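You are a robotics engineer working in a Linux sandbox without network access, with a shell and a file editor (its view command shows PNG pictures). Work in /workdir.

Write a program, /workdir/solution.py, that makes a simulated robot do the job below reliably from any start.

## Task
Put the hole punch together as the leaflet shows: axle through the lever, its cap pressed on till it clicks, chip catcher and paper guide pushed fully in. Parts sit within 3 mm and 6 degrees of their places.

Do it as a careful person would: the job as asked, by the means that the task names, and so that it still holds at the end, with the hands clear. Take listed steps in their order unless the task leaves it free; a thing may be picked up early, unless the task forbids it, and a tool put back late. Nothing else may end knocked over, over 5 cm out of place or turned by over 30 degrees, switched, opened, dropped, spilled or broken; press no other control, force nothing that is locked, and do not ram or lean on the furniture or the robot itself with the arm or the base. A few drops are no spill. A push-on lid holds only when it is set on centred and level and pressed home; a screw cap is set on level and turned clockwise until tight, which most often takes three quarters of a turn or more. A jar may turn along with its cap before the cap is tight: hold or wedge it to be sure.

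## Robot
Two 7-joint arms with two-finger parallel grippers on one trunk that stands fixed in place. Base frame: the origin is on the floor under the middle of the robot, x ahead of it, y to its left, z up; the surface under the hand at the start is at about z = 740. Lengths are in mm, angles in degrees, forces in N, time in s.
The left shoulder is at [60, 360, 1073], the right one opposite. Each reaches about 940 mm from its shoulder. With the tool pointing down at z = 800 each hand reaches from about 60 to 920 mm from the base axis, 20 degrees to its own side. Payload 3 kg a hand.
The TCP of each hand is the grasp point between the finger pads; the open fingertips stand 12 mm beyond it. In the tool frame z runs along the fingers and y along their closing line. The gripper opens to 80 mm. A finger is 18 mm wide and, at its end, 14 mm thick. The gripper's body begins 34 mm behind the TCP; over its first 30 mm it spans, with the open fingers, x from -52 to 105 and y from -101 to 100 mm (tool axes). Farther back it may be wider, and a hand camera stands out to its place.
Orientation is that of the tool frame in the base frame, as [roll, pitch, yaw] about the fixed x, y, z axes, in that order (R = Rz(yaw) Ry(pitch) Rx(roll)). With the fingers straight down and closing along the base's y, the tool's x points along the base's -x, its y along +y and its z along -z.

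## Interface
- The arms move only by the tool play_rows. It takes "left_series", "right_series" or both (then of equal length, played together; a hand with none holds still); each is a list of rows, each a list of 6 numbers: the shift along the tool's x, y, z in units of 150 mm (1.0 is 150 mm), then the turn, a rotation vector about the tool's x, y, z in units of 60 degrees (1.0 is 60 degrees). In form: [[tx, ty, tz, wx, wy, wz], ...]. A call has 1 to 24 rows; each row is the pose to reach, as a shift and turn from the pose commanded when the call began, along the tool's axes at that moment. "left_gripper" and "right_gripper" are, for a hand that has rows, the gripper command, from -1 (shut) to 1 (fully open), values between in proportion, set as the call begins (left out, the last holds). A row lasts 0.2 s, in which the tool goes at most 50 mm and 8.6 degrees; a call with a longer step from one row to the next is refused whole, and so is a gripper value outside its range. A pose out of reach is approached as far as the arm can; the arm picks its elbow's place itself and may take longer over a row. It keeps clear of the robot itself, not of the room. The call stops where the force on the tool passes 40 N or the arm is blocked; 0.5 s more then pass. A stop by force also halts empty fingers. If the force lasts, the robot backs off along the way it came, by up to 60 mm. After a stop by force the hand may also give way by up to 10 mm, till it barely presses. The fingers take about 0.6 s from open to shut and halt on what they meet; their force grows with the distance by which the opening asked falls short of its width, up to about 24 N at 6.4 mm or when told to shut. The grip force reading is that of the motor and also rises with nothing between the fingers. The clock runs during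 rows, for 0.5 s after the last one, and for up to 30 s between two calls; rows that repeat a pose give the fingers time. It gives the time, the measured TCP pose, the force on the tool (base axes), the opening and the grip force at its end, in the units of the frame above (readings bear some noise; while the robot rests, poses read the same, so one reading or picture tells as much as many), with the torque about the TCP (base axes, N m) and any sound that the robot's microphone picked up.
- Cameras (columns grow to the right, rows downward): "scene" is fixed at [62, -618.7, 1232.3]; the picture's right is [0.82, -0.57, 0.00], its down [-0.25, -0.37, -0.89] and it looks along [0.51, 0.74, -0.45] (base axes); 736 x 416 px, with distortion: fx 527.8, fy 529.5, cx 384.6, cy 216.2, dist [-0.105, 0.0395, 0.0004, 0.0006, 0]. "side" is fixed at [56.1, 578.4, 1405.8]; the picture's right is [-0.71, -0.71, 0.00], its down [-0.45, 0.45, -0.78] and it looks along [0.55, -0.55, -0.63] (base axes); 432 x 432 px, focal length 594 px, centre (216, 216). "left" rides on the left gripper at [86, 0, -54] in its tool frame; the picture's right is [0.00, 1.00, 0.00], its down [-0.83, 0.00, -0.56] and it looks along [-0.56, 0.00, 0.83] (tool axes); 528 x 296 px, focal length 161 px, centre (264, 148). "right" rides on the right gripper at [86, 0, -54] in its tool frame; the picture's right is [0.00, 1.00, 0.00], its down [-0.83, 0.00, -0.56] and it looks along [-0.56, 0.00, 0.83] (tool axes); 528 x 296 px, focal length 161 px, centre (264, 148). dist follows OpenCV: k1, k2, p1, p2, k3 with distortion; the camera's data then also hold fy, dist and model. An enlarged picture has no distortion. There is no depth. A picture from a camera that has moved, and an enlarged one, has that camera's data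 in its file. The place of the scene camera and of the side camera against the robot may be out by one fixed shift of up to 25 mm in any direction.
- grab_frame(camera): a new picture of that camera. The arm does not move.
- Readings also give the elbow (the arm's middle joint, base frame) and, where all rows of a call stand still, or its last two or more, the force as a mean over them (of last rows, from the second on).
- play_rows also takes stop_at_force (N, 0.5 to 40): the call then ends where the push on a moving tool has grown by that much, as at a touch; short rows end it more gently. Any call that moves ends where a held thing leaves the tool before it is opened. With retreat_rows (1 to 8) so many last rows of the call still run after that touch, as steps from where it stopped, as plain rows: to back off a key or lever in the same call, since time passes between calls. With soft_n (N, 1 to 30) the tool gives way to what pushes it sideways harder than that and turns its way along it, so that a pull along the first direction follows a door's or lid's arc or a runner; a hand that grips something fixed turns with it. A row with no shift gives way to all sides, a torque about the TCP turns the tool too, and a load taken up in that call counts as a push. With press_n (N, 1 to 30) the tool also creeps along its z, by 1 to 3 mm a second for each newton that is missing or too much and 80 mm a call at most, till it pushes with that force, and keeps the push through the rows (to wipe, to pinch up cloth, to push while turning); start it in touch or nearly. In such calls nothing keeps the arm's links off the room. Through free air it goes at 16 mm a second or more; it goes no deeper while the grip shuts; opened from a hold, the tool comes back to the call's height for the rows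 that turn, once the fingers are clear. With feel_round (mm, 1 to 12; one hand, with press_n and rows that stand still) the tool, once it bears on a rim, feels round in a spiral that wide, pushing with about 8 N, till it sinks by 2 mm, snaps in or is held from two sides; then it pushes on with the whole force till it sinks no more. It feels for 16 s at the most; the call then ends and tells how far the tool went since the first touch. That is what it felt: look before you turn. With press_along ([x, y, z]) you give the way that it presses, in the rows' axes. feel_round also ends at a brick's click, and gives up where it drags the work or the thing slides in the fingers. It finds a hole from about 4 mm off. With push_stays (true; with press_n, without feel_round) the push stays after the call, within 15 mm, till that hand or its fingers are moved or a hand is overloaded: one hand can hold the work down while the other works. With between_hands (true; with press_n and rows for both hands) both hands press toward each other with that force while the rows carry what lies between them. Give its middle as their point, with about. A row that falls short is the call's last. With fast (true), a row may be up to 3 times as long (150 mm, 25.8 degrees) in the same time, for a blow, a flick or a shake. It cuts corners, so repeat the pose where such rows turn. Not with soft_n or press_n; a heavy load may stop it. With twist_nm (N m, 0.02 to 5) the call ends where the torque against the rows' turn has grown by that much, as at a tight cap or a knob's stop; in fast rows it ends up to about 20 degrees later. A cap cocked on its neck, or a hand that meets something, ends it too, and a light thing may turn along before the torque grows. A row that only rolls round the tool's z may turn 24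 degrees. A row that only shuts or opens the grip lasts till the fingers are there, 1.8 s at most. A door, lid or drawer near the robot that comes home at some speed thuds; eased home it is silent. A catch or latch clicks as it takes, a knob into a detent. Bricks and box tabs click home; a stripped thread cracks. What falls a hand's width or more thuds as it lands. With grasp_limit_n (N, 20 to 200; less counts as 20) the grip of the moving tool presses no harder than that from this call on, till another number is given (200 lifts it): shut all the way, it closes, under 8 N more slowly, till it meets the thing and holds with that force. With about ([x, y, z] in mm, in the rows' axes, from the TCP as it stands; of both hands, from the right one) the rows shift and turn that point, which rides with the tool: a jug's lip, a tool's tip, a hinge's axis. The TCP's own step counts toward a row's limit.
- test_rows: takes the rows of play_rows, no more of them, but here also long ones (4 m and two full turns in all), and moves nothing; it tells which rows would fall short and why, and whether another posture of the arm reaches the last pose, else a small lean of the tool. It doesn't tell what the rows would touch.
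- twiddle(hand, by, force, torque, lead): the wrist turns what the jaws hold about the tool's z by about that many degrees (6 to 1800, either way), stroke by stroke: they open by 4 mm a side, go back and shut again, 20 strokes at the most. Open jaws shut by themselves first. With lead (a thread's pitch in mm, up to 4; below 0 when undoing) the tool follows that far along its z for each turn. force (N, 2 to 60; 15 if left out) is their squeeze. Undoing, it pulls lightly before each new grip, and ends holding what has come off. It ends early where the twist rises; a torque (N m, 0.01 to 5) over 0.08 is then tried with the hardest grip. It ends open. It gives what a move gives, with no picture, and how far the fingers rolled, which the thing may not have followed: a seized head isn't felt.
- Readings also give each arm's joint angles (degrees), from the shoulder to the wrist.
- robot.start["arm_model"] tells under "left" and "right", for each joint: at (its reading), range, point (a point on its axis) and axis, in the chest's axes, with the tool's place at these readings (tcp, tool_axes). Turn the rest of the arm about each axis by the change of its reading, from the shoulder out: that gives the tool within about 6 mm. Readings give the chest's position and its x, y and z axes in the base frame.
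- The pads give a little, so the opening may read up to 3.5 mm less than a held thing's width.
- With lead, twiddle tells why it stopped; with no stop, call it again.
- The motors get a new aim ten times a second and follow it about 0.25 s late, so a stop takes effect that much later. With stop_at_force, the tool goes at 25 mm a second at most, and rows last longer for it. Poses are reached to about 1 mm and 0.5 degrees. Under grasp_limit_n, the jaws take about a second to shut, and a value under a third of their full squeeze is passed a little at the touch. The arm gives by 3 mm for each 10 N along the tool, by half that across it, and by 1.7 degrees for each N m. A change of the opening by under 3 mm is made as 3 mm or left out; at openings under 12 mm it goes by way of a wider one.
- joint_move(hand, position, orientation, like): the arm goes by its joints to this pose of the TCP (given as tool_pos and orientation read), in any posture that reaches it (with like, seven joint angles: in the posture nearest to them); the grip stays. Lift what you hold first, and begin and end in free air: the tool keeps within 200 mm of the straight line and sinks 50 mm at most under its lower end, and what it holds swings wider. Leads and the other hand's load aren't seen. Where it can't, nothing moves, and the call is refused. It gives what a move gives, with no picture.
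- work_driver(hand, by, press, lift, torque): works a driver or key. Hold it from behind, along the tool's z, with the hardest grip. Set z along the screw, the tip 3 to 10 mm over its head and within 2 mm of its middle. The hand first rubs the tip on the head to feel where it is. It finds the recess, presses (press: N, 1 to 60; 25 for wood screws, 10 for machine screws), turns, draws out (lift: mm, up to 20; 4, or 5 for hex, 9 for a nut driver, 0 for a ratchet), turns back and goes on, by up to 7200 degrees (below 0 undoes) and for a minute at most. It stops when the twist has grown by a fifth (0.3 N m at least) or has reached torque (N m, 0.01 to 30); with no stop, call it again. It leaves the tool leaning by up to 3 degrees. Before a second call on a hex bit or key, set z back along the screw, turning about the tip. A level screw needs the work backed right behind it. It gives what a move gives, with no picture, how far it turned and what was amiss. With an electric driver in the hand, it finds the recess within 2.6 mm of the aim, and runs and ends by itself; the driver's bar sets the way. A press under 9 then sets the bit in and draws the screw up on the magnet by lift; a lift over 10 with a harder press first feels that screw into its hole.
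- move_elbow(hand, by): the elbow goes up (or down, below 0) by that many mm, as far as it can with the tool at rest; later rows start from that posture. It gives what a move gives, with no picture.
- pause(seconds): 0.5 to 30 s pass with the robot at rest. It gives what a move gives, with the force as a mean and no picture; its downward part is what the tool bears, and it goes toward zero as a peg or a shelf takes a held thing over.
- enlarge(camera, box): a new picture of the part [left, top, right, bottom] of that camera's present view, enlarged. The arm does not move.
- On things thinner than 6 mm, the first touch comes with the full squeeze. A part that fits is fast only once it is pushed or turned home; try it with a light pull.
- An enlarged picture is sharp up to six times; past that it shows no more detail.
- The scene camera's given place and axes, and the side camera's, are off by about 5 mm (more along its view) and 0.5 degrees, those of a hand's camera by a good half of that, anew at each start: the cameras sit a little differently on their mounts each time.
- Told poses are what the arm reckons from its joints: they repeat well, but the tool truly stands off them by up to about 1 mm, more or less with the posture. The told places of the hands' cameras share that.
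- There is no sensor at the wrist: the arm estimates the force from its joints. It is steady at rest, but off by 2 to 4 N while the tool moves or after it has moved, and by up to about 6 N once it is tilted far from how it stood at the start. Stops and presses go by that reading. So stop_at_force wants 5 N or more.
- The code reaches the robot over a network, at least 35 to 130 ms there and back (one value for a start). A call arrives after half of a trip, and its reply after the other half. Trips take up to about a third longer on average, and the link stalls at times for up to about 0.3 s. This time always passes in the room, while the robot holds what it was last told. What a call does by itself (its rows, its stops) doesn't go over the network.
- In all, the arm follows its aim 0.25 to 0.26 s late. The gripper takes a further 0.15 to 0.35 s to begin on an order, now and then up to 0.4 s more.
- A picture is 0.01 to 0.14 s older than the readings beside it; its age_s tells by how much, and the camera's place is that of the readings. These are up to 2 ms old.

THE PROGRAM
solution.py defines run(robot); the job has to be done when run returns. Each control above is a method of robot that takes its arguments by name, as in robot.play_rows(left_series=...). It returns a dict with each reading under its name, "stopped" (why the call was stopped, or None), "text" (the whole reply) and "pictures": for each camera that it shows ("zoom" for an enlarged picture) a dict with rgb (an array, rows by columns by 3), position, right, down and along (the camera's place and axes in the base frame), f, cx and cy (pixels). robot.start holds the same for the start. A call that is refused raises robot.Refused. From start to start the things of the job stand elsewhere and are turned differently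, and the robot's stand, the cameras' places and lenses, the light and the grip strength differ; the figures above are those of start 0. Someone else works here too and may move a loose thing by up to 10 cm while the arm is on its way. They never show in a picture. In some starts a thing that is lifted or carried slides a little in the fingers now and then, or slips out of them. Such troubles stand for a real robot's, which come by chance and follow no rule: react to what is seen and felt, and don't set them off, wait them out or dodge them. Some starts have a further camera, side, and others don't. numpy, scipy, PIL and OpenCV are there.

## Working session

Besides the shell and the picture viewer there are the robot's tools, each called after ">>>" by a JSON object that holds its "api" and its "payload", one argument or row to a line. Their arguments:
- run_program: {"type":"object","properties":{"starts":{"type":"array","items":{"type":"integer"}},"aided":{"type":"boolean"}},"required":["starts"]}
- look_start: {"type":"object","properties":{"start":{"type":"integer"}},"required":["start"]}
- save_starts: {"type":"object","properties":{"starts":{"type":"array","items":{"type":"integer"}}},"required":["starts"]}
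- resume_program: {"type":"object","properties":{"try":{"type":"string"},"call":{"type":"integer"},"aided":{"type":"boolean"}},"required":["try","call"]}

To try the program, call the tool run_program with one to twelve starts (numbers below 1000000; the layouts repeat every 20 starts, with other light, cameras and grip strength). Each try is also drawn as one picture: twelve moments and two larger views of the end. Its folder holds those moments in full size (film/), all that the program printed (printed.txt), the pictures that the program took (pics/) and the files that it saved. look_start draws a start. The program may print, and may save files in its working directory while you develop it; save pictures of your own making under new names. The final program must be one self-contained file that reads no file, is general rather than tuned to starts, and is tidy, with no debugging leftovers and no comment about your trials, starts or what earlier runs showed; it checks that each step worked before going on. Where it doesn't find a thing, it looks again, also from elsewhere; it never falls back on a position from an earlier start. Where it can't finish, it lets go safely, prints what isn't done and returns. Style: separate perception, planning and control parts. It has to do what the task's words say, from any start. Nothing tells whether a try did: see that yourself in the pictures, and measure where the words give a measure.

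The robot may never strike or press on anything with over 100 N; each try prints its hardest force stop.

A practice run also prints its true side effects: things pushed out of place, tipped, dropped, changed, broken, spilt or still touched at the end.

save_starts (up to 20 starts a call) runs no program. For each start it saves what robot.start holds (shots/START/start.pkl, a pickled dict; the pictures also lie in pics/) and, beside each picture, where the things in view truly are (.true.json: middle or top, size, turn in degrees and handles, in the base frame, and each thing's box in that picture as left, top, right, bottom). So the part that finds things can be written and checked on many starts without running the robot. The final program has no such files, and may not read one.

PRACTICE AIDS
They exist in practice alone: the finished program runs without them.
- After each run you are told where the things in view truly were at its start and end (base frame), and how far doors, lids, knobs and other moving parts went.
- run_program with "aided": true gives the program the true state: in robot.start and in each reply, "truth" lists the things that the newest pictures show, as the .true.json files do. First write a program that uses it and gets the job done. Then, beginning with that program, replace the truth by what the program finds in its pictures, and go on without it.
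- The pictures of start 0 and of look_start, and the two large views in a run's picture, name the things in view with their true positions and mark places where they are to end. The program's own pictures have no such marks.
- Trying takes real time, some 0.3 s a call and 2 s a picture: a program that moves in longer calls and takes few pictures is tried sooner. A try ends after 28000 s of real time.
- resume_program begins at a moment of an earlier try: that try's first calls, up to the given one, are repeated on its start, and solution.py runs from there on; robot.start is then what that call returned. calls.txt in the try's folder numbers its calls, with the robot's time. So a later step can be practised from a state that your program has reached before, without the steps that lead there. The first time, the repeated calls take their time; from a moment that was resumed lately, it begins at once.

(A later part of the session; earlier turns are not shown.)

```bash
cd /workdir/dev && cat dbg.py mk.py rs.py mock.py; cat src/32_clearance.py src/36_routes.py
```

```text
# ---- development tracing
import time, pickle, traceback, os
np.set_printoptions(precision=2, suppress=True, linewidth=200)
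_T0 = time.time(); _N = [0]; _LOG = []
_F = open('trace.txt', 'w')
def _say(*a): print('[%d|%.0f]' % (_N[0], time.time() - _T0), *a, flush=True, file=_F)
def _desc(T):
    l, y = lean_and_yaw(T); z = T[:3, 2]
    return '%s lean%.0f@%.0f yaw%.0f' % (np.round(T[:3, 3]).astype(int), np.linalg.norm(l), np.degrees(np.arctan2(z[1], z[0])), y)
def _wrap(cls, name, after=None, before=None):
    f = getattr(cls, name) if cls else globals()[name]
    def g(*a, **k):
        b = before(*a, **k) if before else None
        r = f(*a, **k)
        if after: after(r, b, *a, **k)
        return r
    if cls: setattr(cls, name, g)
    else: globals()[name] = g
def _draw(views, bodies, name):
    ims = []
    for v in views:
        im = np.clip(v.rgb[:, :, ::-1] * min(2.0, 120 / v.rgb.mean()), 0, 255).astype(np.uint8).copy()
        for b in bodies:
            s = Sighting(v, b.shape, b.carrier(v) @ b.pose, 0.3)
            for p, o, w in zip(s.pixels, s.offsets, s.strengths):
                cv2.circle(im, (int(p[0] * 8), int(p[1] * 8)), 7, (0, 255, 0) if abs(o) < 1.3 and w > 0.1 else (255, 0, 255), -1, cv2.LINE_AA, 3)
        ims.append(cv2.resize(im, (528, 296))[::-1, ::-1])
    cols = min(3, len(ims)); ims += [0 * ims[0]] * (-len(ims) % cols)
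    cv2.imwrite('d%03d_%s.jpg' % (_N[0], name), np.vstack([np.hstack(ims[i:i + cols]) for i in range(0, len(ims), cols)]), [1, 90])
_KIND = {id(s): k for k, s in SHAPES.items()}
def _pack(v):
    return dict(rgb=np.clip(v.rgb, 0, 255).astype(np.uint8), f=v.focal, cx=v.centre[0] + .5, cy=v.centre[1] + .5, camera=v.camera, tools=v.tools, station=id(v.station),
                blockers=[(_KIND.get(id(s)) or 2 * np.abs(s.corners[:, 1]).min(), p) for s, p in v.blockers])
_KEEP = []
def _keep(kind, views, **k):
    _KEEP.extend(v.station for v in views)
    pickle.dump(dict(views=[_pack(v) for v in views], **k), open('v%03d_%s.pkl' % (_N[0], kind), 'wb'))
def _scene(sc): return (sc.frame, sc.board, sc.leaflet, sc.clutter, [(t.kind, t.pose, t.seat is not None) for t in sc.things])
def _gap(arm):
    a, r = arm.kinematics.balls(arm.angles); b, q = arm.other.kinematics.balls(arm.other.angles)
    return round((np.linalg.norm(a[0][:, None] - b[0], axis=2) - r[:, None] - q).min())
def _post(arm): return 'q%s d%s gap %s' % (np.round(arm.angles).astype(int), np.round(arm.angles - arm.kinematics.postures(arm.tool[None])[0][0]).astype(int)[[2, 4, 6]], _gap(arm))
def _call(r, b, arm, control, **k):
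    _N[0] += 1
    snd = [l for l in arm.reply['text'].split('\n') if 'heard' in l.lower() or 'short' in l.lower() or 'reach' in l.lower()]
    r = r and r[:18]
    if r or snd or 'stop_at_force' in k and k['stop_at_force'] > 10 :
        _say('  call', arm.hand, {a: v for a, v in k.items() if 'series' not in a}, 'stopped:', r, snd, arm.tool[:3, 3], 'F', arm.force, 'Fo', arm.other.force, 'w', arm.opening)
    odd = [l for l in arm.reply['text'].split('\n') if l and not l.startswith(('stops so far', 'left_', 'right_', 't:', 'chest', 'left joints', 'right joints')) and l not in snd]
    if odd and not r: _say('   text', str(odd)[:200])
    if any('reach' in l for l in snd): _say('   angles', arm.angles, arm.other.angles, 'gap', _gap(arm))
_wrap(Arm, 'call', _call)
def _count(*a, **k): _N[0] += 1
_wrap(Arm, 'enlargement', _count); _wrap(Arm, 'wide_view', _count)
_wrap(Arm, 'calibrate', lambda r, b, a: _say('mount', a.hand, as_six(inverse(MOUNT) @ a.mount)))
_wrap(Arm, 'reach', lambda r, b, a, t, *x, **k: max(gap(a.tool, t)) > 0.6 and _say('  reach left', as_six(inverse(t) @ a.tool), 'F', a.force))
_wrap(Arm, 'jaws', lambda r, b, a, o: o == 0 and _say('  shut', a.hand, a.opening, a.reply[a.hand + '_finger_force']))
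_wrap(Cell, 'survey', lambda r, b, c: _say('survey', as_six(c.scene.frame), ' '.join('%s%s %.2f' % (t.kind, np.round(t.middle).astype(int), t.share) for t in c.scene.things if t.seat is None)))
_LAST = {}
_wrap(None, 'refine', lambda r, b, v, bodies, *a, **k: _LAST.update(views=r, bodies=bodies, raw=v))
def _inspect(r, b, c, t):
    _say('inspect', t.kind, r, t.middle, 'axis', t.pose[:3, 0], 'share %.2f' % t.share)
    _draw(_LAST['raw'], [Body(t.shape, t.pose, None)], 'inspect_' + t.kind); _keep('inspect', _LAST['raw'], part=t.kind, before=b, after=t.pose, scene=_scene(c.scene))
_wrap(Cell, 'inspect', _inspect, lambda c, t: t.pose)
def _plan(p, b, sc, arms, t, seats):
    pickle.dump((_scene(sc), t.kind, t.pose), open('p%03d_plan.pkl' % _N[0], 'wb'))
    _say('plan', t.kind, p and '%s %.1f %s -> %s g%s %s' % (p.arm.hand, p.cost, _desc(p.origin @ p.grasp), _desc(p.goal @ p.grasp), p.grasp[:3, 3], 'short %.0f' % p.short if p.seat else 'STAGING'))
_wrap(None, 'plan_transfer', _plan)
def _share(r, b, body, views):
    k = _KIND[id(body.shape)]
    _say('  share', k, '%.2f' % r, as_six(body.pose) if not body.hand else 'in hand %s' % np.r_[body.pose[:3, 3], body.pose[:3, 0]])
    if k != 'frame': _draw(views, _LAST['bodies'], k)
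_wrap(Body, 'share', _share)
def _premeasure(c, arm, views, again=False):
    _keep('measure', views, last=_pack(c.last_sight), frame=c.frame.pose, load=arm.load.pose, part=_KIND[id(arm.load.shape)], hand=arm.hand, trusted=id(arm.station), scene=_scene(c.scene))
    return c.frame.pose, arm.load.pose
_wrap(Assembly, 'measure', lambda r, b, c, arm, views, **k: _say('measure dframe', as_six(inverse(b[0]) @ c.frame.pose), 'dload', as_six(arm.load.pose @ inverse(b[1])), 'part', (inverse(c.frame.pose) @ arm.tool @ arm.load.pose)[:3, [3, 0]].T.ravel()), _premeasure)
_wrap(Cell, 'two_views', lambda r, b, c, *a: _LAST.update(two=r))
_examine0 = Assembly.examine
def _examine(c, t, *a):
    seat, sc, p = t.seat, _scene(c.scene), t.pose
    try: _examine0(c, t, *a)
    finally:
        _say('examine', t.kind, 'short %.1f share %.2f' % (t.short, t.share), as_six(inverse(c.frame.pose @ seat.pose) @ t.pose))
        _keep('examine', _LAST['two'], part=t.kind, before=p, after=t.pose, frame=c.frame.pose, scene=sc, seat=seat.pose)
Assembly.examine = _examine
def _searched(r, b, c, spot, kind):
    _say('search_at', spot, [(t.middle, round(t.share, 2), round(t.evidence)) for t in c.scene.loose(kind)])
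_wrap(Cell, 'search_at', _searched)
SETBACKS = 4
_wrap(Cell, 'face', lambda r, b, c, arm, *a, **k: _say('  face', arm.hand, _desc(arm.tool), _post(arm)))
_wrap(Assembly, 'touch', lambda r, b, c, arm, *a, **k: _say('  touch', arm.hand, _desc(arm.tool), arm.force, _post(arm)))
_wrap(Body, 'has_slid', lambda r, b, *a: _say('  slid', r))
Cell.follow = staticmethod((lambda f: lambda arm, poses, **k: (f(arm, poses, **k), max(gap(arm.tool, poses[-1])) > 2.5 and _say('  MISS', arm.hand, as_six(inverse(poses[-1]) @ arm.tool), arm.force, _post(arm)))[0])(Cell.follow))
_wrap(Assembly, 'line_up', lambda r, b, c: r or _say('  NOT IN'))
_wrap(Arm, 'raise_elbow', lambda r, b, arm: b is not arm.angles and _say('  elbow', arm.hand, b.round(), _post(arm)), lambda arm: arm.angles)
_wrap(Arm, 'straighten', None, lambda arm: _say('  straighten', arm.hand, _post(arm)))
_wrap(None, 'plan_route', lambda r, b, arm, te, t, *a: r is None and _say('  NOROUTE', arm.hand, _desc(arm.tool), '->', _desc(t), _post(arm)))
_wrap(None, 'add_parts', None, lambda sc, kind, tops, *a: (a or kind == 'lever') and _keep('search' if a else 'survey', [t.view for t in tops], part=kind, scene=_scene(sc), level=tops[0].level, low=tops[0].points[0, 0]))
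_wrap(Setback, '__init__', lambda r, b, e, *a: _say('SETBACK', *a))
def _checkpoint(r, b, c, t):
    pickle.dump(dict(scene=_scene(c.scene), mounts=[a.mount for a in c.arms], start=_LAST['start']), open('c%03d_%s.pkl' % (_N[0], t.kind), 'wb'))
_wrap(Assembly, 'secure', _checkpoint)
def _restore(r, b, c, robot):
    _LAST['start'] = {k: robot.start[k] for k in ('arm_model', 'chest position', 'chest axes')}
    if '_CHECK' in globals():
        sc = c.scene; sc.frame, sc.board, sc.leaflet, sc.clutter, th = _CHECK['scene']
        for k, p, s in th:
            x = Thing(k, p); sc.things.append(x)
            if s: x.seat = min(SEATS[k], key=lambda q: np.linalg.norm((sc.frame @ q.pose)[:3, 3] - p[:3, 3]))
        for a, m in zip(c.arms, _CHECK['mounts']): a.mount = m
        _N[0] = _CHECK['call']
        if _CHECK.get('quick'):
            w = c.work
            def work():
                c.work = w
                for _ in range(3 * len(c.missing())):
                    if c.missing(): c.fit(c.missing()[0])
                c.clear_hands()
            c.work = work
_wrap(Assembly, '__init__', _restore)
_run = run
def run(robot):
    _say('cwd', os.getcwd(), robot.start['left_tool_pos'])
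    if '_setup' in globals(): _setup(robot)
    if '_CHECK' in globals(): robot.start.update(_CHECK['start'])
    try: _run(robot)
    except Exception: _say(traceback.format_exc()[-900:])
# python3 mk.py 'START:code' ...  -> builds the debug solution with per-start setup code
import sys,pickle,build
L=['def _setup(robot):','    global STEPS, SETBACKS','    p = np.array(robot.start["left_tool_pos"])']
for a in sys.argv[1:]:
    s,code=a.split(':',1)
    p=pickle.load(open(f'../shots/{s}/start.pkl','rb'))['left_tool_pos']
    L.append(f'    if np.abs(p - {list(p)}).max() < 1.5: {code}')
open('/tmp/setup.py','w').write('\n'.join(L)+'\n')
open('../solution.py','w').write(build.text(['dbg.py','/tmp/setup.py']))
# python3 rs.py RUN CHECKPOINT [code] -> debug solution that resumes from a checkpoint; prints the call to resume at
import sys,pickle,build,glob,base64,zlib
run=glob.glob('/workdir/runs/'+sys.argv[1])[0]
f=glob.glob(run+'/c'+sys.argv[2]+'*.pkl')[0];c=pickle.load(open(f,'rb'));n=int(sys.argv[2])
calls=[l.split() for l in open(run+'/calls.txt')]
c['call']=max(int(l[0]) for l in calls if l[0].isdigit() and int(l[0])<=n and l[3] in('play_rows','joint_move'));c['quick']=True
open('/tmp/setup.py','w').write('import base64,zlib\n_CHECK=pickle.loads(zlib.decompress(base64.b64decode(%r)))\n'%base64.b64encode(zlib.compress(pickle.dumps(c)))+'\n'.join(sys.argv[3:])+'\n')
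open('../solution.py','w').write(build.text(['dbg.py','/tmp/setup.py']));print('resume',run.split('/')[-1],'at',c['call'])
# dry run of control flow with an ideal robot and no perception: python3 mock.py SCENE [failat..]
import sys,os,build,pickle
D='/tmp/mock'+sys.argv[1];os.makedirs(D,exist_ok=True)
S=int(sys.argv[1]);FAIL=list(map(int,sys.argv[2:]))
SC=pickle.load(open(f'scene{S}.pkl','rb'));ST=pickle.load(open(f'../shots/{S%20}/start.pkl','rb'))
src=build.text(['dbg.py']);os.chdir(D);open(D+'/sol.py','w').write(src);exec(compile(src,D+'/sol.py','exec'))
_draw=lambda *a:None;_keep=lambda *a,**k:None
class R:
    class Refused(Exception): pass
    def __init__(s):
        s.start=ST;s.st=dict(ST);s.k={h:Kinematics(ST,h) for h in('left','right')};s.n=0
    def T(s,h): return pose(s.st[h+'_tool_pos'],Rotation.from_euler('xyz',s.st[h+'_orientation'],degrees=True).as_matrix())
    def set(s,h,T):
        a,ok=s.k[h].solve(T[None],np.array(s.st[h+'_joint angles']),12)
        s.st[h+'_joint angles']=a[0];s.st[h+'_tool_pos']=T[:3,3];s.st[h+'_orientation']=Rotation.from_matrix(T[:3,:3]).as_euler('xyz',degrees=True)
    def play_rows(s,**k):
        s.n+=1
        for h in('left','right'):
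            if h+'_series' in k:
                T=s.T(h);rows=np.array(k[h+'_series'])*np.repeat([150,60],3);P=[T]+[T@nudge(r) for r in rows]
                for a,b in zip(P,P[1:]):
                    d,g=gap(a,b)
                    if d>50 or g>8.6: raise s.Refused('step %.1f %.1f'%(d,g))
                for p in P[1::3]+P[-1:]: s.set(h,p)
                if h+'_gripper' in k: s.st[h+'_gripper_width']=(k[h+'_gripper']+1)*40 or W[0]
        return dict(s.st,stopped='mock' if s.n in FAIL else None,text='')
    def move_elbow(s,**k): return dict(s.st,stopped=None,text='')
    def joint_move(s,hand,like,**k): s.st[hand+'_joint angles']=like;return dict(s.st,stopped=None,text='')
    def enlarge(s,camera,box):
        z=528/(box[2]-box[0]);return dict(pictures=dict(zoom=dict(rgb=np.random.randint(90,110,(296,528,3)),f=161*z,cx=(264-box[0])*z,cy=(148-box[1])*z)))
W=[0]
def survey(c):
    sc=c.scene
    if sc.board is None:
        sc.frame,sc.board,sc.leaflet,sc.clutter,th=SC;sc.things=[Thing(*t) for t in th]
        for a in c.arms: c.follow(a,between(a.tool,hand_pose(sc.board[:3,3]+(-20,a.side*170,380),0,-21)))
Cell.survey=survey
def recognise(scene,thing,views): thing.share=.5;_LAST.update(raw=views);return thing
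Body.search=lambda *a:0
Body.choose=lambda b,v,p,bl,w:setattr(b,'pose',p[np.argmax(w)])
Body.share=lambda *a:.5
right_way_round=lambda v,p,e:p
Body.has_slid=lambda *a:False
def refine(v,*a): _LAST.update(raw=v);return v
_pick=Assembly.pick
def pick(c,t,p):
    W[0]=p.width-1;_pick(c,t,p);W[0]=0
Assembly.pick=pick
run(R())
print(''.join(l[:170].rstrip()+'\n' for l in open('trace.txt') if not any(k in l for k in('face','inspect','measure','shut','examine','  call','left_','right_','chest'))))


# ======================================================================================================================
# Planning: clearance
# ======================================================================================================================

STILL = np.zeros((1, 3))


class Terrain:
    """The heights of everything on the table, also widened by several margins."""

    MARGINS = (1, 3, 7, 18)
    SIZE = np.array([1000, 1400])
    FINGER_COSTS = np.array([np.inf, 0.8, 0.25, 0, 0])
    PALM_COSTS = np.array([np.inf, np.inf, 0.8, 0.25, 0])
    PALM = np.vstack([SHAPES["palm"].skin(9.0), SHAPES["camera"].skin(7.0)])

    def __init__(self, scene, without=()):
        self.origin = np.round(scene.board[:2, 3] - self.SIZE / 2)
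        self.heights = np.full(self.SIZE, scene.table, np.float32)
        np.maximum.at(self.heights, self.cells(scene.clutter), scene.clutter[:, 2])
        self.heights = cv2.dilate(self.heights, np.ones((15, 15)))
        for shape, place in scene.surroundings() + scene.solids(without):
            self.add(shape, place @ pose(-6 * X) if shape is SHAPES["leaflet"] else place)
        discs = [cv2.getStructuringElement(cv2.MORPH_ELLIPSE, (2 * margin + 1,) * 2) for margin in self.MARGINS]
        self.widened = np.dstack([cv2.dilate(self.heights, disc) for disc in discs])

    def cells(self, points):
        return tuple(np.moveaxis(np.clip(points[..., :2] - self.origin + 0.5, 0, self.SIZE - 1).astype(int), -1, 0))

    def add(self, shape, place):
        for planes, rings in zip(shape.planes @ inverse(place), shape.rings):
            rows, columns = (slice(c.min(), c.max() + 1) for c in self.cells(apply(place, np.vstack(rings))))
            x, y = np.ogrid[rows, columns]
            a, b, c, d = np.unique(planes, axis=0).T[..., None, None]
            c = np.where(np.abs(c) < 1e-4, 1e-4, c)
            levels = -(a * (x + self.origin[0]) + b * (y + self.origin[1]) + d) / c
            top, bottom = np.where(c > 0, levels, np.inf).min(axis=0), np.where(c < 0, levels, -np.inf).max(axis=0)
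            self.heights[rows, columns] = np.maximum(self.heights[rows, columns], np.where(top > bottom, top, 0))

    def room(self, points, shifts=STILL):
        """For each shift of the points, how many of the margins they keep from everything."""
        near = points[points[:, 2] + shifts[:, 2].min() < self.widened[self.cells(points)][:, -1]]
        moved = near + shifts[:, None]
        return (moved[..., 2:] > self.widened[self.cells(moved)]).all(axis=1).sum(axis=1)

    def hand_costs(self, tool, opening, shifts=STILL):
        """How tight it is for the hand at each shift of a pose; infinite where it would touch."""
        fingers = apply(tool, fingers_shape(round(opening)).skin(5.0))
        return (self.FINGER_COSTS[self.room(fingers - 1.2 * Z, shifts)]
                + self.PALM_COSTS[self.room(apply(tool, self.PALM) - 4 * Z, shifts)])

    def flat_spots(self, radius, near, count):
        """Places with nothing round them within the radius, the nearest to a point first."""
        steps = cv2.morphologyEx(self.heights, cv2.MORPH_GRADIENT, np.ones((3, 3))) > 0.3
        free = cv2.distanceTransform((~steps).astype(np.uint8), cv2.DIST_L2, 5)[::10, ::10]
        spots = np.argwhere(free > radius) * 10 + self.origin
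        for _ in range(count):
            spot = spots[np.linalg.norm(spots - near, axis=1).argmin()]
            yield np.r_[spot, self.heights[self.cells(spot)]]
            spots = spots[np.linalg.norm(spots - spot, axis=1) > 80]


def arm_gaps(arm, angles, other_balls, terrain):
    """For each posture, how far the arm keeps from the other arm's balls and its forearm from the things."""
    (balls, radii), (others, other_radii) = arm.kinematics.balls(angles, arm.load), other_balls
    apart = np.linalg.norm(balls[:, :, None] - others.reshape(-1, 3), axis=3)
    apart -= radii[:, None] + np.tile(other_radii, len(others))
    links = len(Kinematics.ARM_BALLS)
    rims = balls[:, :links, None] + radii[:links, None, None] * np.array([-Z, X - 0.5 * Z, Y - 0.5 * Z, -Y - 0.5 * Z])
    above = rims[..., 2] - terrain.widened[terrain.cells(rims)][..., -1]
    return np.minimum(apart.min(axis=(1, 2)), above.min(axis=(1, 2)))


def reach_costs(arm, tools, terrain, other_balls=None, least_gap=12):
    """How awkward each tool pose is for the arm; the other arm is parked unless its balls are given."""
    angles, strain = arm.kinematics.postures(tools)
    gaps = arm_gaps(arm, angles, other_balls or arm.other.kinematics.balls(arm.other.parked), terrain)
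    leans = np.degrees(np.arccos(np.clip(-tools[:, 2, 2], -1, 1)))
    crowding = np.where(gaps < least_gap, np.inf, 3 * np.maximum(1 - gaps / (least_gap + 70), 0) ** 2)
    return strain + crowding + 0.5 * (leans / 60) ** 2


# ======================================================================================================================
# Planning: viewpoints, pushes and routes
# ======================================================================================================================

WRIST = np.array([0, 0, -215, 1.0])


def plan_views(arm, terrain, focus, subjects, blockers, taken, distances):
    """The tool poses from which the arm's camera sees the subjects from a new direction, the best first.

    A subject is a shape, its pose, and how far beyond its edge nearest to the focus the others count. `taken` are
    earlier camera places.
    """
    tools = []
    for yaw, elevation, distance in itertools.product(range(0, 360, 20), (20, 35, 50, 65, 82), distances):
        tool = hand_pose((0, 0, 0), yaw, 48 - elevation)
        tools.append(shifted(tool, focus - apply(tool @ MOUNT, distance * unit((0, -0.14, 1)))))
    tools = np.array(tools)
    wrists, other_wrist = tools[:, :3] @ WRIST, arm.other.tool[:3] @ WRIST
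    crossing = np.maximum(1 - arm.side * (wrists[:, 1] - other_wrist[1]) / 200, 0)
    for least_gap in (55, 35, 15):
        costs = 0.6 * reach_costs(arm, tools, terrain, arm.other.balls(), least_gap) + crossing ** 2
        if np.isfinite(costs).sum() >= 8:
            break
    for i in np.flatnonzero(np.isfinite(costs)):
        eye = apply(tools[i], MOUNT[:3, 3])
        costs[i] += terrain.hand_costs(shifted(tools[i], -15 * Z), arm.opening)[0]
        costs[i] += 0.6 * np.log(np.linalg.norm(eye - focus))
        for old in taken:
            costs[i] -= 0.8 * np.log(0.1 + np.sin(np.radians(angle_between(eye - focus, old - focus))) ** 2)
        for subject in subjects if np.isfinite(costs[i]) else ():
            costs[i] -= np.log(0.01 + visibility(eye, focus, blockers, *subject))
    return tools[costs.argsort()[:np.isfinite(costs).sum()]]


def visibility(eye, focus, blockers, shape, place, radius):
    """The share of a shape's edges near the focus that is seen from the eye."""
    apart = np.linalg.norm(apply(place, shape.points) - focus, axis=1)
    near = np.flatnonzero(apart < apart.min() + radius)
    near, local = near[::len(near) // 90 + 1], apply(inverse(place), eye)
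    points = shape.edge_points(local, near)
    seen = ~shape.hides(points, local) & ~hidden(apply(place, points), eye, blockers, shape)
    return np.mean(seen * np.linalg.norm(np.cross(shape.tangents[near], unit(points - local)), axis=1))


def plan_touch(arm, terrain, point, direction, opening, other_balls):
    """The tool pose whose fingertips bear on a point of an upright face, pushing along a level direction."""
    heading = np.degrees(np.arctan2(direction[1], direction[0]))
    tools = []
    for tilt, side, rise in itertools.product((20, 30, 40, 50, 60), (1, -1), (0, 3)):
        tool = hand_pose((0, 0, 0), heading + 90 - 90 * side, side * tilt)
        tools.append(shifted(tool, point + rise * Z - apply(tool, (-9 * side, 0, 12))))
    costs = reach_costs(arm, np.array(tools), terrain, other_balls) + np.tile([0, 0.3], len(tools) // 2)
    costs += [terrain.hand_costs(shifted(tool, -4 * direction), opening)[0] for tool in tools]
    return tools[costs.argmin()] if np.isfinite(costs.min()) else None


def plan_route(arm, terrain, target, margin=25):
    """Poses that lead to the target: up, across at the least height that is clear, and down; None if there are none.

    The way keeps the margin from the other arm, or as much as its ends do, if need be by a bend to the arm's side.
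    """
    goal = arm.kinematics.postures(target[None])[0][0]
    margin = min(margin, arm_gaps(arm, np.array([arm.angles, goal]), arm.other.balls(), terrain).min() - 3)
    (lean, yaw), (last_lean, last_yaw) = lean_and_yaw(arm.tool), lean_and_yaw(target)
    swung = [lean_and_yaw(tool)[1] for tool in arm.kinematics.forward(np.linspace(arm.angles, goal, 12))[0]]
    last_yaw += 360 * round((np.unwrap([yaw] + swung, period=360)[-1] - last_yaw) / 360)
    start, end = arm.tool[:3, 3], target[:3, 3]
    outline = [terrain.PALM, fingers_shape(round(arm.opening)).skin(5.0)]
    outline = np.vstack(outline + ([apply(arm.load.pose, arm.load.shape.skin(7.0))] if arm.load else []))
    heights = np.arange(min(start[2], end[2]), 1250, 20)
    for bend, height in sorted(itertools.product((0, 70, 160), heights), key=sum):
        first, last = (np.r_[point[:2], max(point[2], height)] for point in (start, end))
        steps = max((np.linalg.norm(end - start) + np.pi * bend) / (34 if arm.load else 45),
                    (abs(last_yaw - yaw) + np.linalg.norm(last_lean - lean)) / 7)
        way = [pose(first + t * (last - first) + np.sin(np.pi * t) * bend * arm.side * Y)
               @ nudge(np.r_[0, 0, 0, lean + t * (last_lean - lean)]) @ hand_pose((0, 0, 0), yaw + t * (last_yaw - yaw))
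               for t in np.linspace(0, 1, int(steps) + 2)]
        if any(terrain.room(apply(tool, outline) - 10 * Z)[0] < len(terrain.MARGINS) for tool in way):
            continue
        poses = between(arm.tool, way[0], 30) + way[1:] + between(way[-1], target, 30)
        angles, reached = arm.kinematics.solve(np.array(poses), np.linspace(arm.angles, goal, len(poses)), 25)
        if reached.mean() > 0.85 and arm_gaps(arm, angles, arm.other.balls(), terrain).min() > margin:
            return poses
    return None
```

```bash
cd /workdir/dev && cat src/12_parts.py
```

```text
# The frame's origin is under its middle, with x toward its back. A loose part's x runs from its leading tip to the end
# by which it is held, and its z is up.

def section(x, half_width, bottom, top, lean=0.0):
    return [(x + lean, -half_width, bottom), (x + lean, half_width, bottom), (x, half_width, top), (x, -half_width, top)]


def frame_shape():
    shape = Shape(3.0)
    shape.box((-75, 75), (-61, 61), (0, 21.1))
    shape.box((40, 75), (-55, 55), (21.1, 67))
    shape.box((40, 43.2), (-55, 55), (67, 70.8))
    shape.box((71, 75), (-55, 55), (67, 73.6))
    for side in (-1, 1):
        shape.box((40, 75), (side * 55, side * 61), (21.1, 94))
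        shape.box((2.9, 40), (side * 28.1, side * 52.1), (25, 44.6))
        shape.circle((57, side * 55, 79.1), Y, 4.6)
        shape.circle((57, side * 61, 79.1), Y, 4.6)
        shape.circle((15, side * 40, 44.6), Z, 3.1)
        shape.circle((15, side * 40, 48), Z, 9)
        shape.circle((15, side * 40, 48), Z, 11.25)
    shape.outline([(-0.7, -61, 4), (30.7, -61, 4), (30.7, -61, 15.8), (-0.7, -61, 15.8)])
    shape.outline([(-50.3, 61, 4), (-36.5, 61, 4), (-36.5, 61, 15.7), (-50.3, 61, 15.7)])
    return shape.finish()


def headed_rod_shape(radius, length, head_radius, head_length, spacing):
    shape = Shape(spacing, shiny=True)
    shape.round((0, 0, 0), (2.7, 0, 0), 1.3, radius, rims=(True, False))
    shape.round((2.7, 0, 0), (length - head_length, 0, 0), radius, rims=(False, True))
    shape.round((length - head_length, 0, 0), (length, 0, 0), head_radius)
    return shape.finish()


def spring_shape():
    shape = Shape(1.2, detail=2.2, trust=0.05)
    shape.round((1, 0, 0), (19, 0, 0), 6.85)
    for x, end in ((1, 0), (19, 20)):
        shape.round((x, 0, 0), (end, 0, 0), 6.7, 5.8, edges=False)
        shape.circle((end, 0, 0), X, 4.8)
    for x in np.linspace(3, 17, 7):
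        shape.stripe((x, 0, 0), X, 6.85)
    return shape.finish()


def cap_shape():
    shape = Shape(1.2)
    shape.round((0, 0, 0), (16.8, 0, 0), 8.9, rims=(True, False))
    shape.round((16.8, 0, 0), (17.8, 0, 0), 8.9, 7.8, rims=(False, True))
    shape.circle((0, 0, 0), X, 4.6)
    return shape.finish()


def lever_shape():
    shape = Shape(3.0)
    shape.box((-12.9, 12.9), (-53.9, 53.9), (-12, 11.6))
    shape.box((12.9, 52.1), (-53.9, 53.9), (-3.8, 11.6))
    shape.loft(section(52.1, 17, 0, 10), section(100.8, 17, 13.3, 22.2, 2.5))
    shape.loft(section(100.8, 18.3, 14.5, 22.4, 2.5), section(137, 18.3, 24, 31.8, 2.5))
    for side in (-1, 1):
        shape.circle((0, side * 53.9, 0), Y, 4.5)
    return shape.finish()


def catcher_shape():
    shape = Shape(2.5)
    shape.loft(section(0, 12.5, 2, 9), section(4, 15.3, 0, 11))
    shape.box((4, 5.5), (-15.3, 15.3), (0, 11))
    shape.box((5.5, 112.2), (-13.3, 13.3), (0, 2))
    shape.box((112.2, 115.2), (-15.3, 15.3), (0, 11))
    for side in (-1, 1):
        shape.box((5.5, 112.2), (side * 13.3, side * 15.3), (0, 11))
    shape.box((115.2, 131), (-15, 15), (-0.5, 25.7))
    return shape.finish()


def guide_shape():
    shape = Shape(2.5)
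    shape.loft(section(0, 4.2, 2, 9), section(4.7, 6.55, 0, 10.8))
    shape.box((4.7, 131), (-6.55, 6.55), (0, 10.8))
    shape.box((131, 143.8), (-10.7, 10.7), (-0.5, 27.6))
    return shape.finish()


def bushings_shape(shape):
    for y in (-19.3, -66.5):
        shape.round((-100, y, 0), (-100, y, 20), 9, edges=False)
    return shape


def board_shape():
    """The kit's board with its pegs, bushings and rests."""
    shape = bushings_shape(Shape(6.0))
    shape.box((-130, 130), (-290, 290), (-BOARD_THICKNESS, 0))
    for y in (28.5, 76):
        shape.round((-100, y, 0), (-100, y, 7.5), 3, edges=False)
    shape.box((34, 101), (176.5, 186.5), (0, 7.5), edges=False)
    for y in (-129, -209):
        shape.box((96, 113), (y - 7, y + 7), (0, 14.3), edges=False)
    shape.box((-33.5, -6.5), (-261.3, -247.6), (0, 5), edges=False)
    for x in (-33.5, -10.5):
        shape.box((x, x + 4), (-261.3, -247.6), (5, 8), edges=False)
    return shape.finish()


def leaflet_shape():
    """The leaning card, with its origin at the middle of its foot."""
    shape = Shape(12.0)
    shape.loft(section(0, 211, 0, 262, 0) + np.outer((0, 0, 151, 151), X), section(190, 211, 0, 262), edges=False)
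    shape.outline(shape.rings[0][0] + 4 * Z)
    return shape.finish()


def patch_shape():
    """A piece of the ground, for planning views of it."""
    shape = Shape(8.0)
    for radius in (12, 28):
        shape.circle((0, 0, 3), Z, radius)
    return shape.finish()


@functools.cache
def fingers_shape(opening):
    shape = Shape()
    for side in (-1, 1):
        shape.box((-9, 9), side * (opening / 2 + np.array([0, 14])), (-7, 12), edges=False)
        shape.box((-11, 11), side * (opening / 2 + np.array([5, 27])), (-34, -7), edges=False)
    return shape.finish()


def palm_shape():
    """The gripper's body and the wrist, in the tool's frame."""
    shape = Shape()
    shape.box((-20, 20), (-102, 102), (-60, -34), edges=False)
    shape.box((-20, 28), (-102, 102), (-110, -60), edges=False)
    shape.box((-52, -20), (-18, 18), (-86, -47), edges=False)
    shape.round((0, 0, -110), (0, 0, -265), 46, 60, edges=False)
    return shape.finish()


def camera_shape():
    shape = Shape()
    shape.box((76, 110), (-12, 12), (-82, -48), edges=False)
    shape.box((28, 90), (-8, 8), (-100, -74), edges=False)
    return shape.finish()


BOARD_THICKNESS = 8.0

SHAPES = {
    "board": board_shape(),
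    "bushings": bushings_shape(Shape()).finish(),
    "leaflet": leaflet_shape(),
    "patch": patch_shape(),
    "palm": palm_shape(),
    "camera": camera_shape(),
    "frame": frame_shape(),
    "spring": spring_shape(),
    "pin": headed_rod_shape(2.95, 48, 7.85, 9.8, 1.5),
    "lever": lever_shape(),
    "axle": headed_rod_shape(4.0, 147.3, 8.95, 14.3, 2.0),
    "cap": cap_shape(),
    "catcher": catcher_shape(),
    "guide": guide_shape(),
}
```

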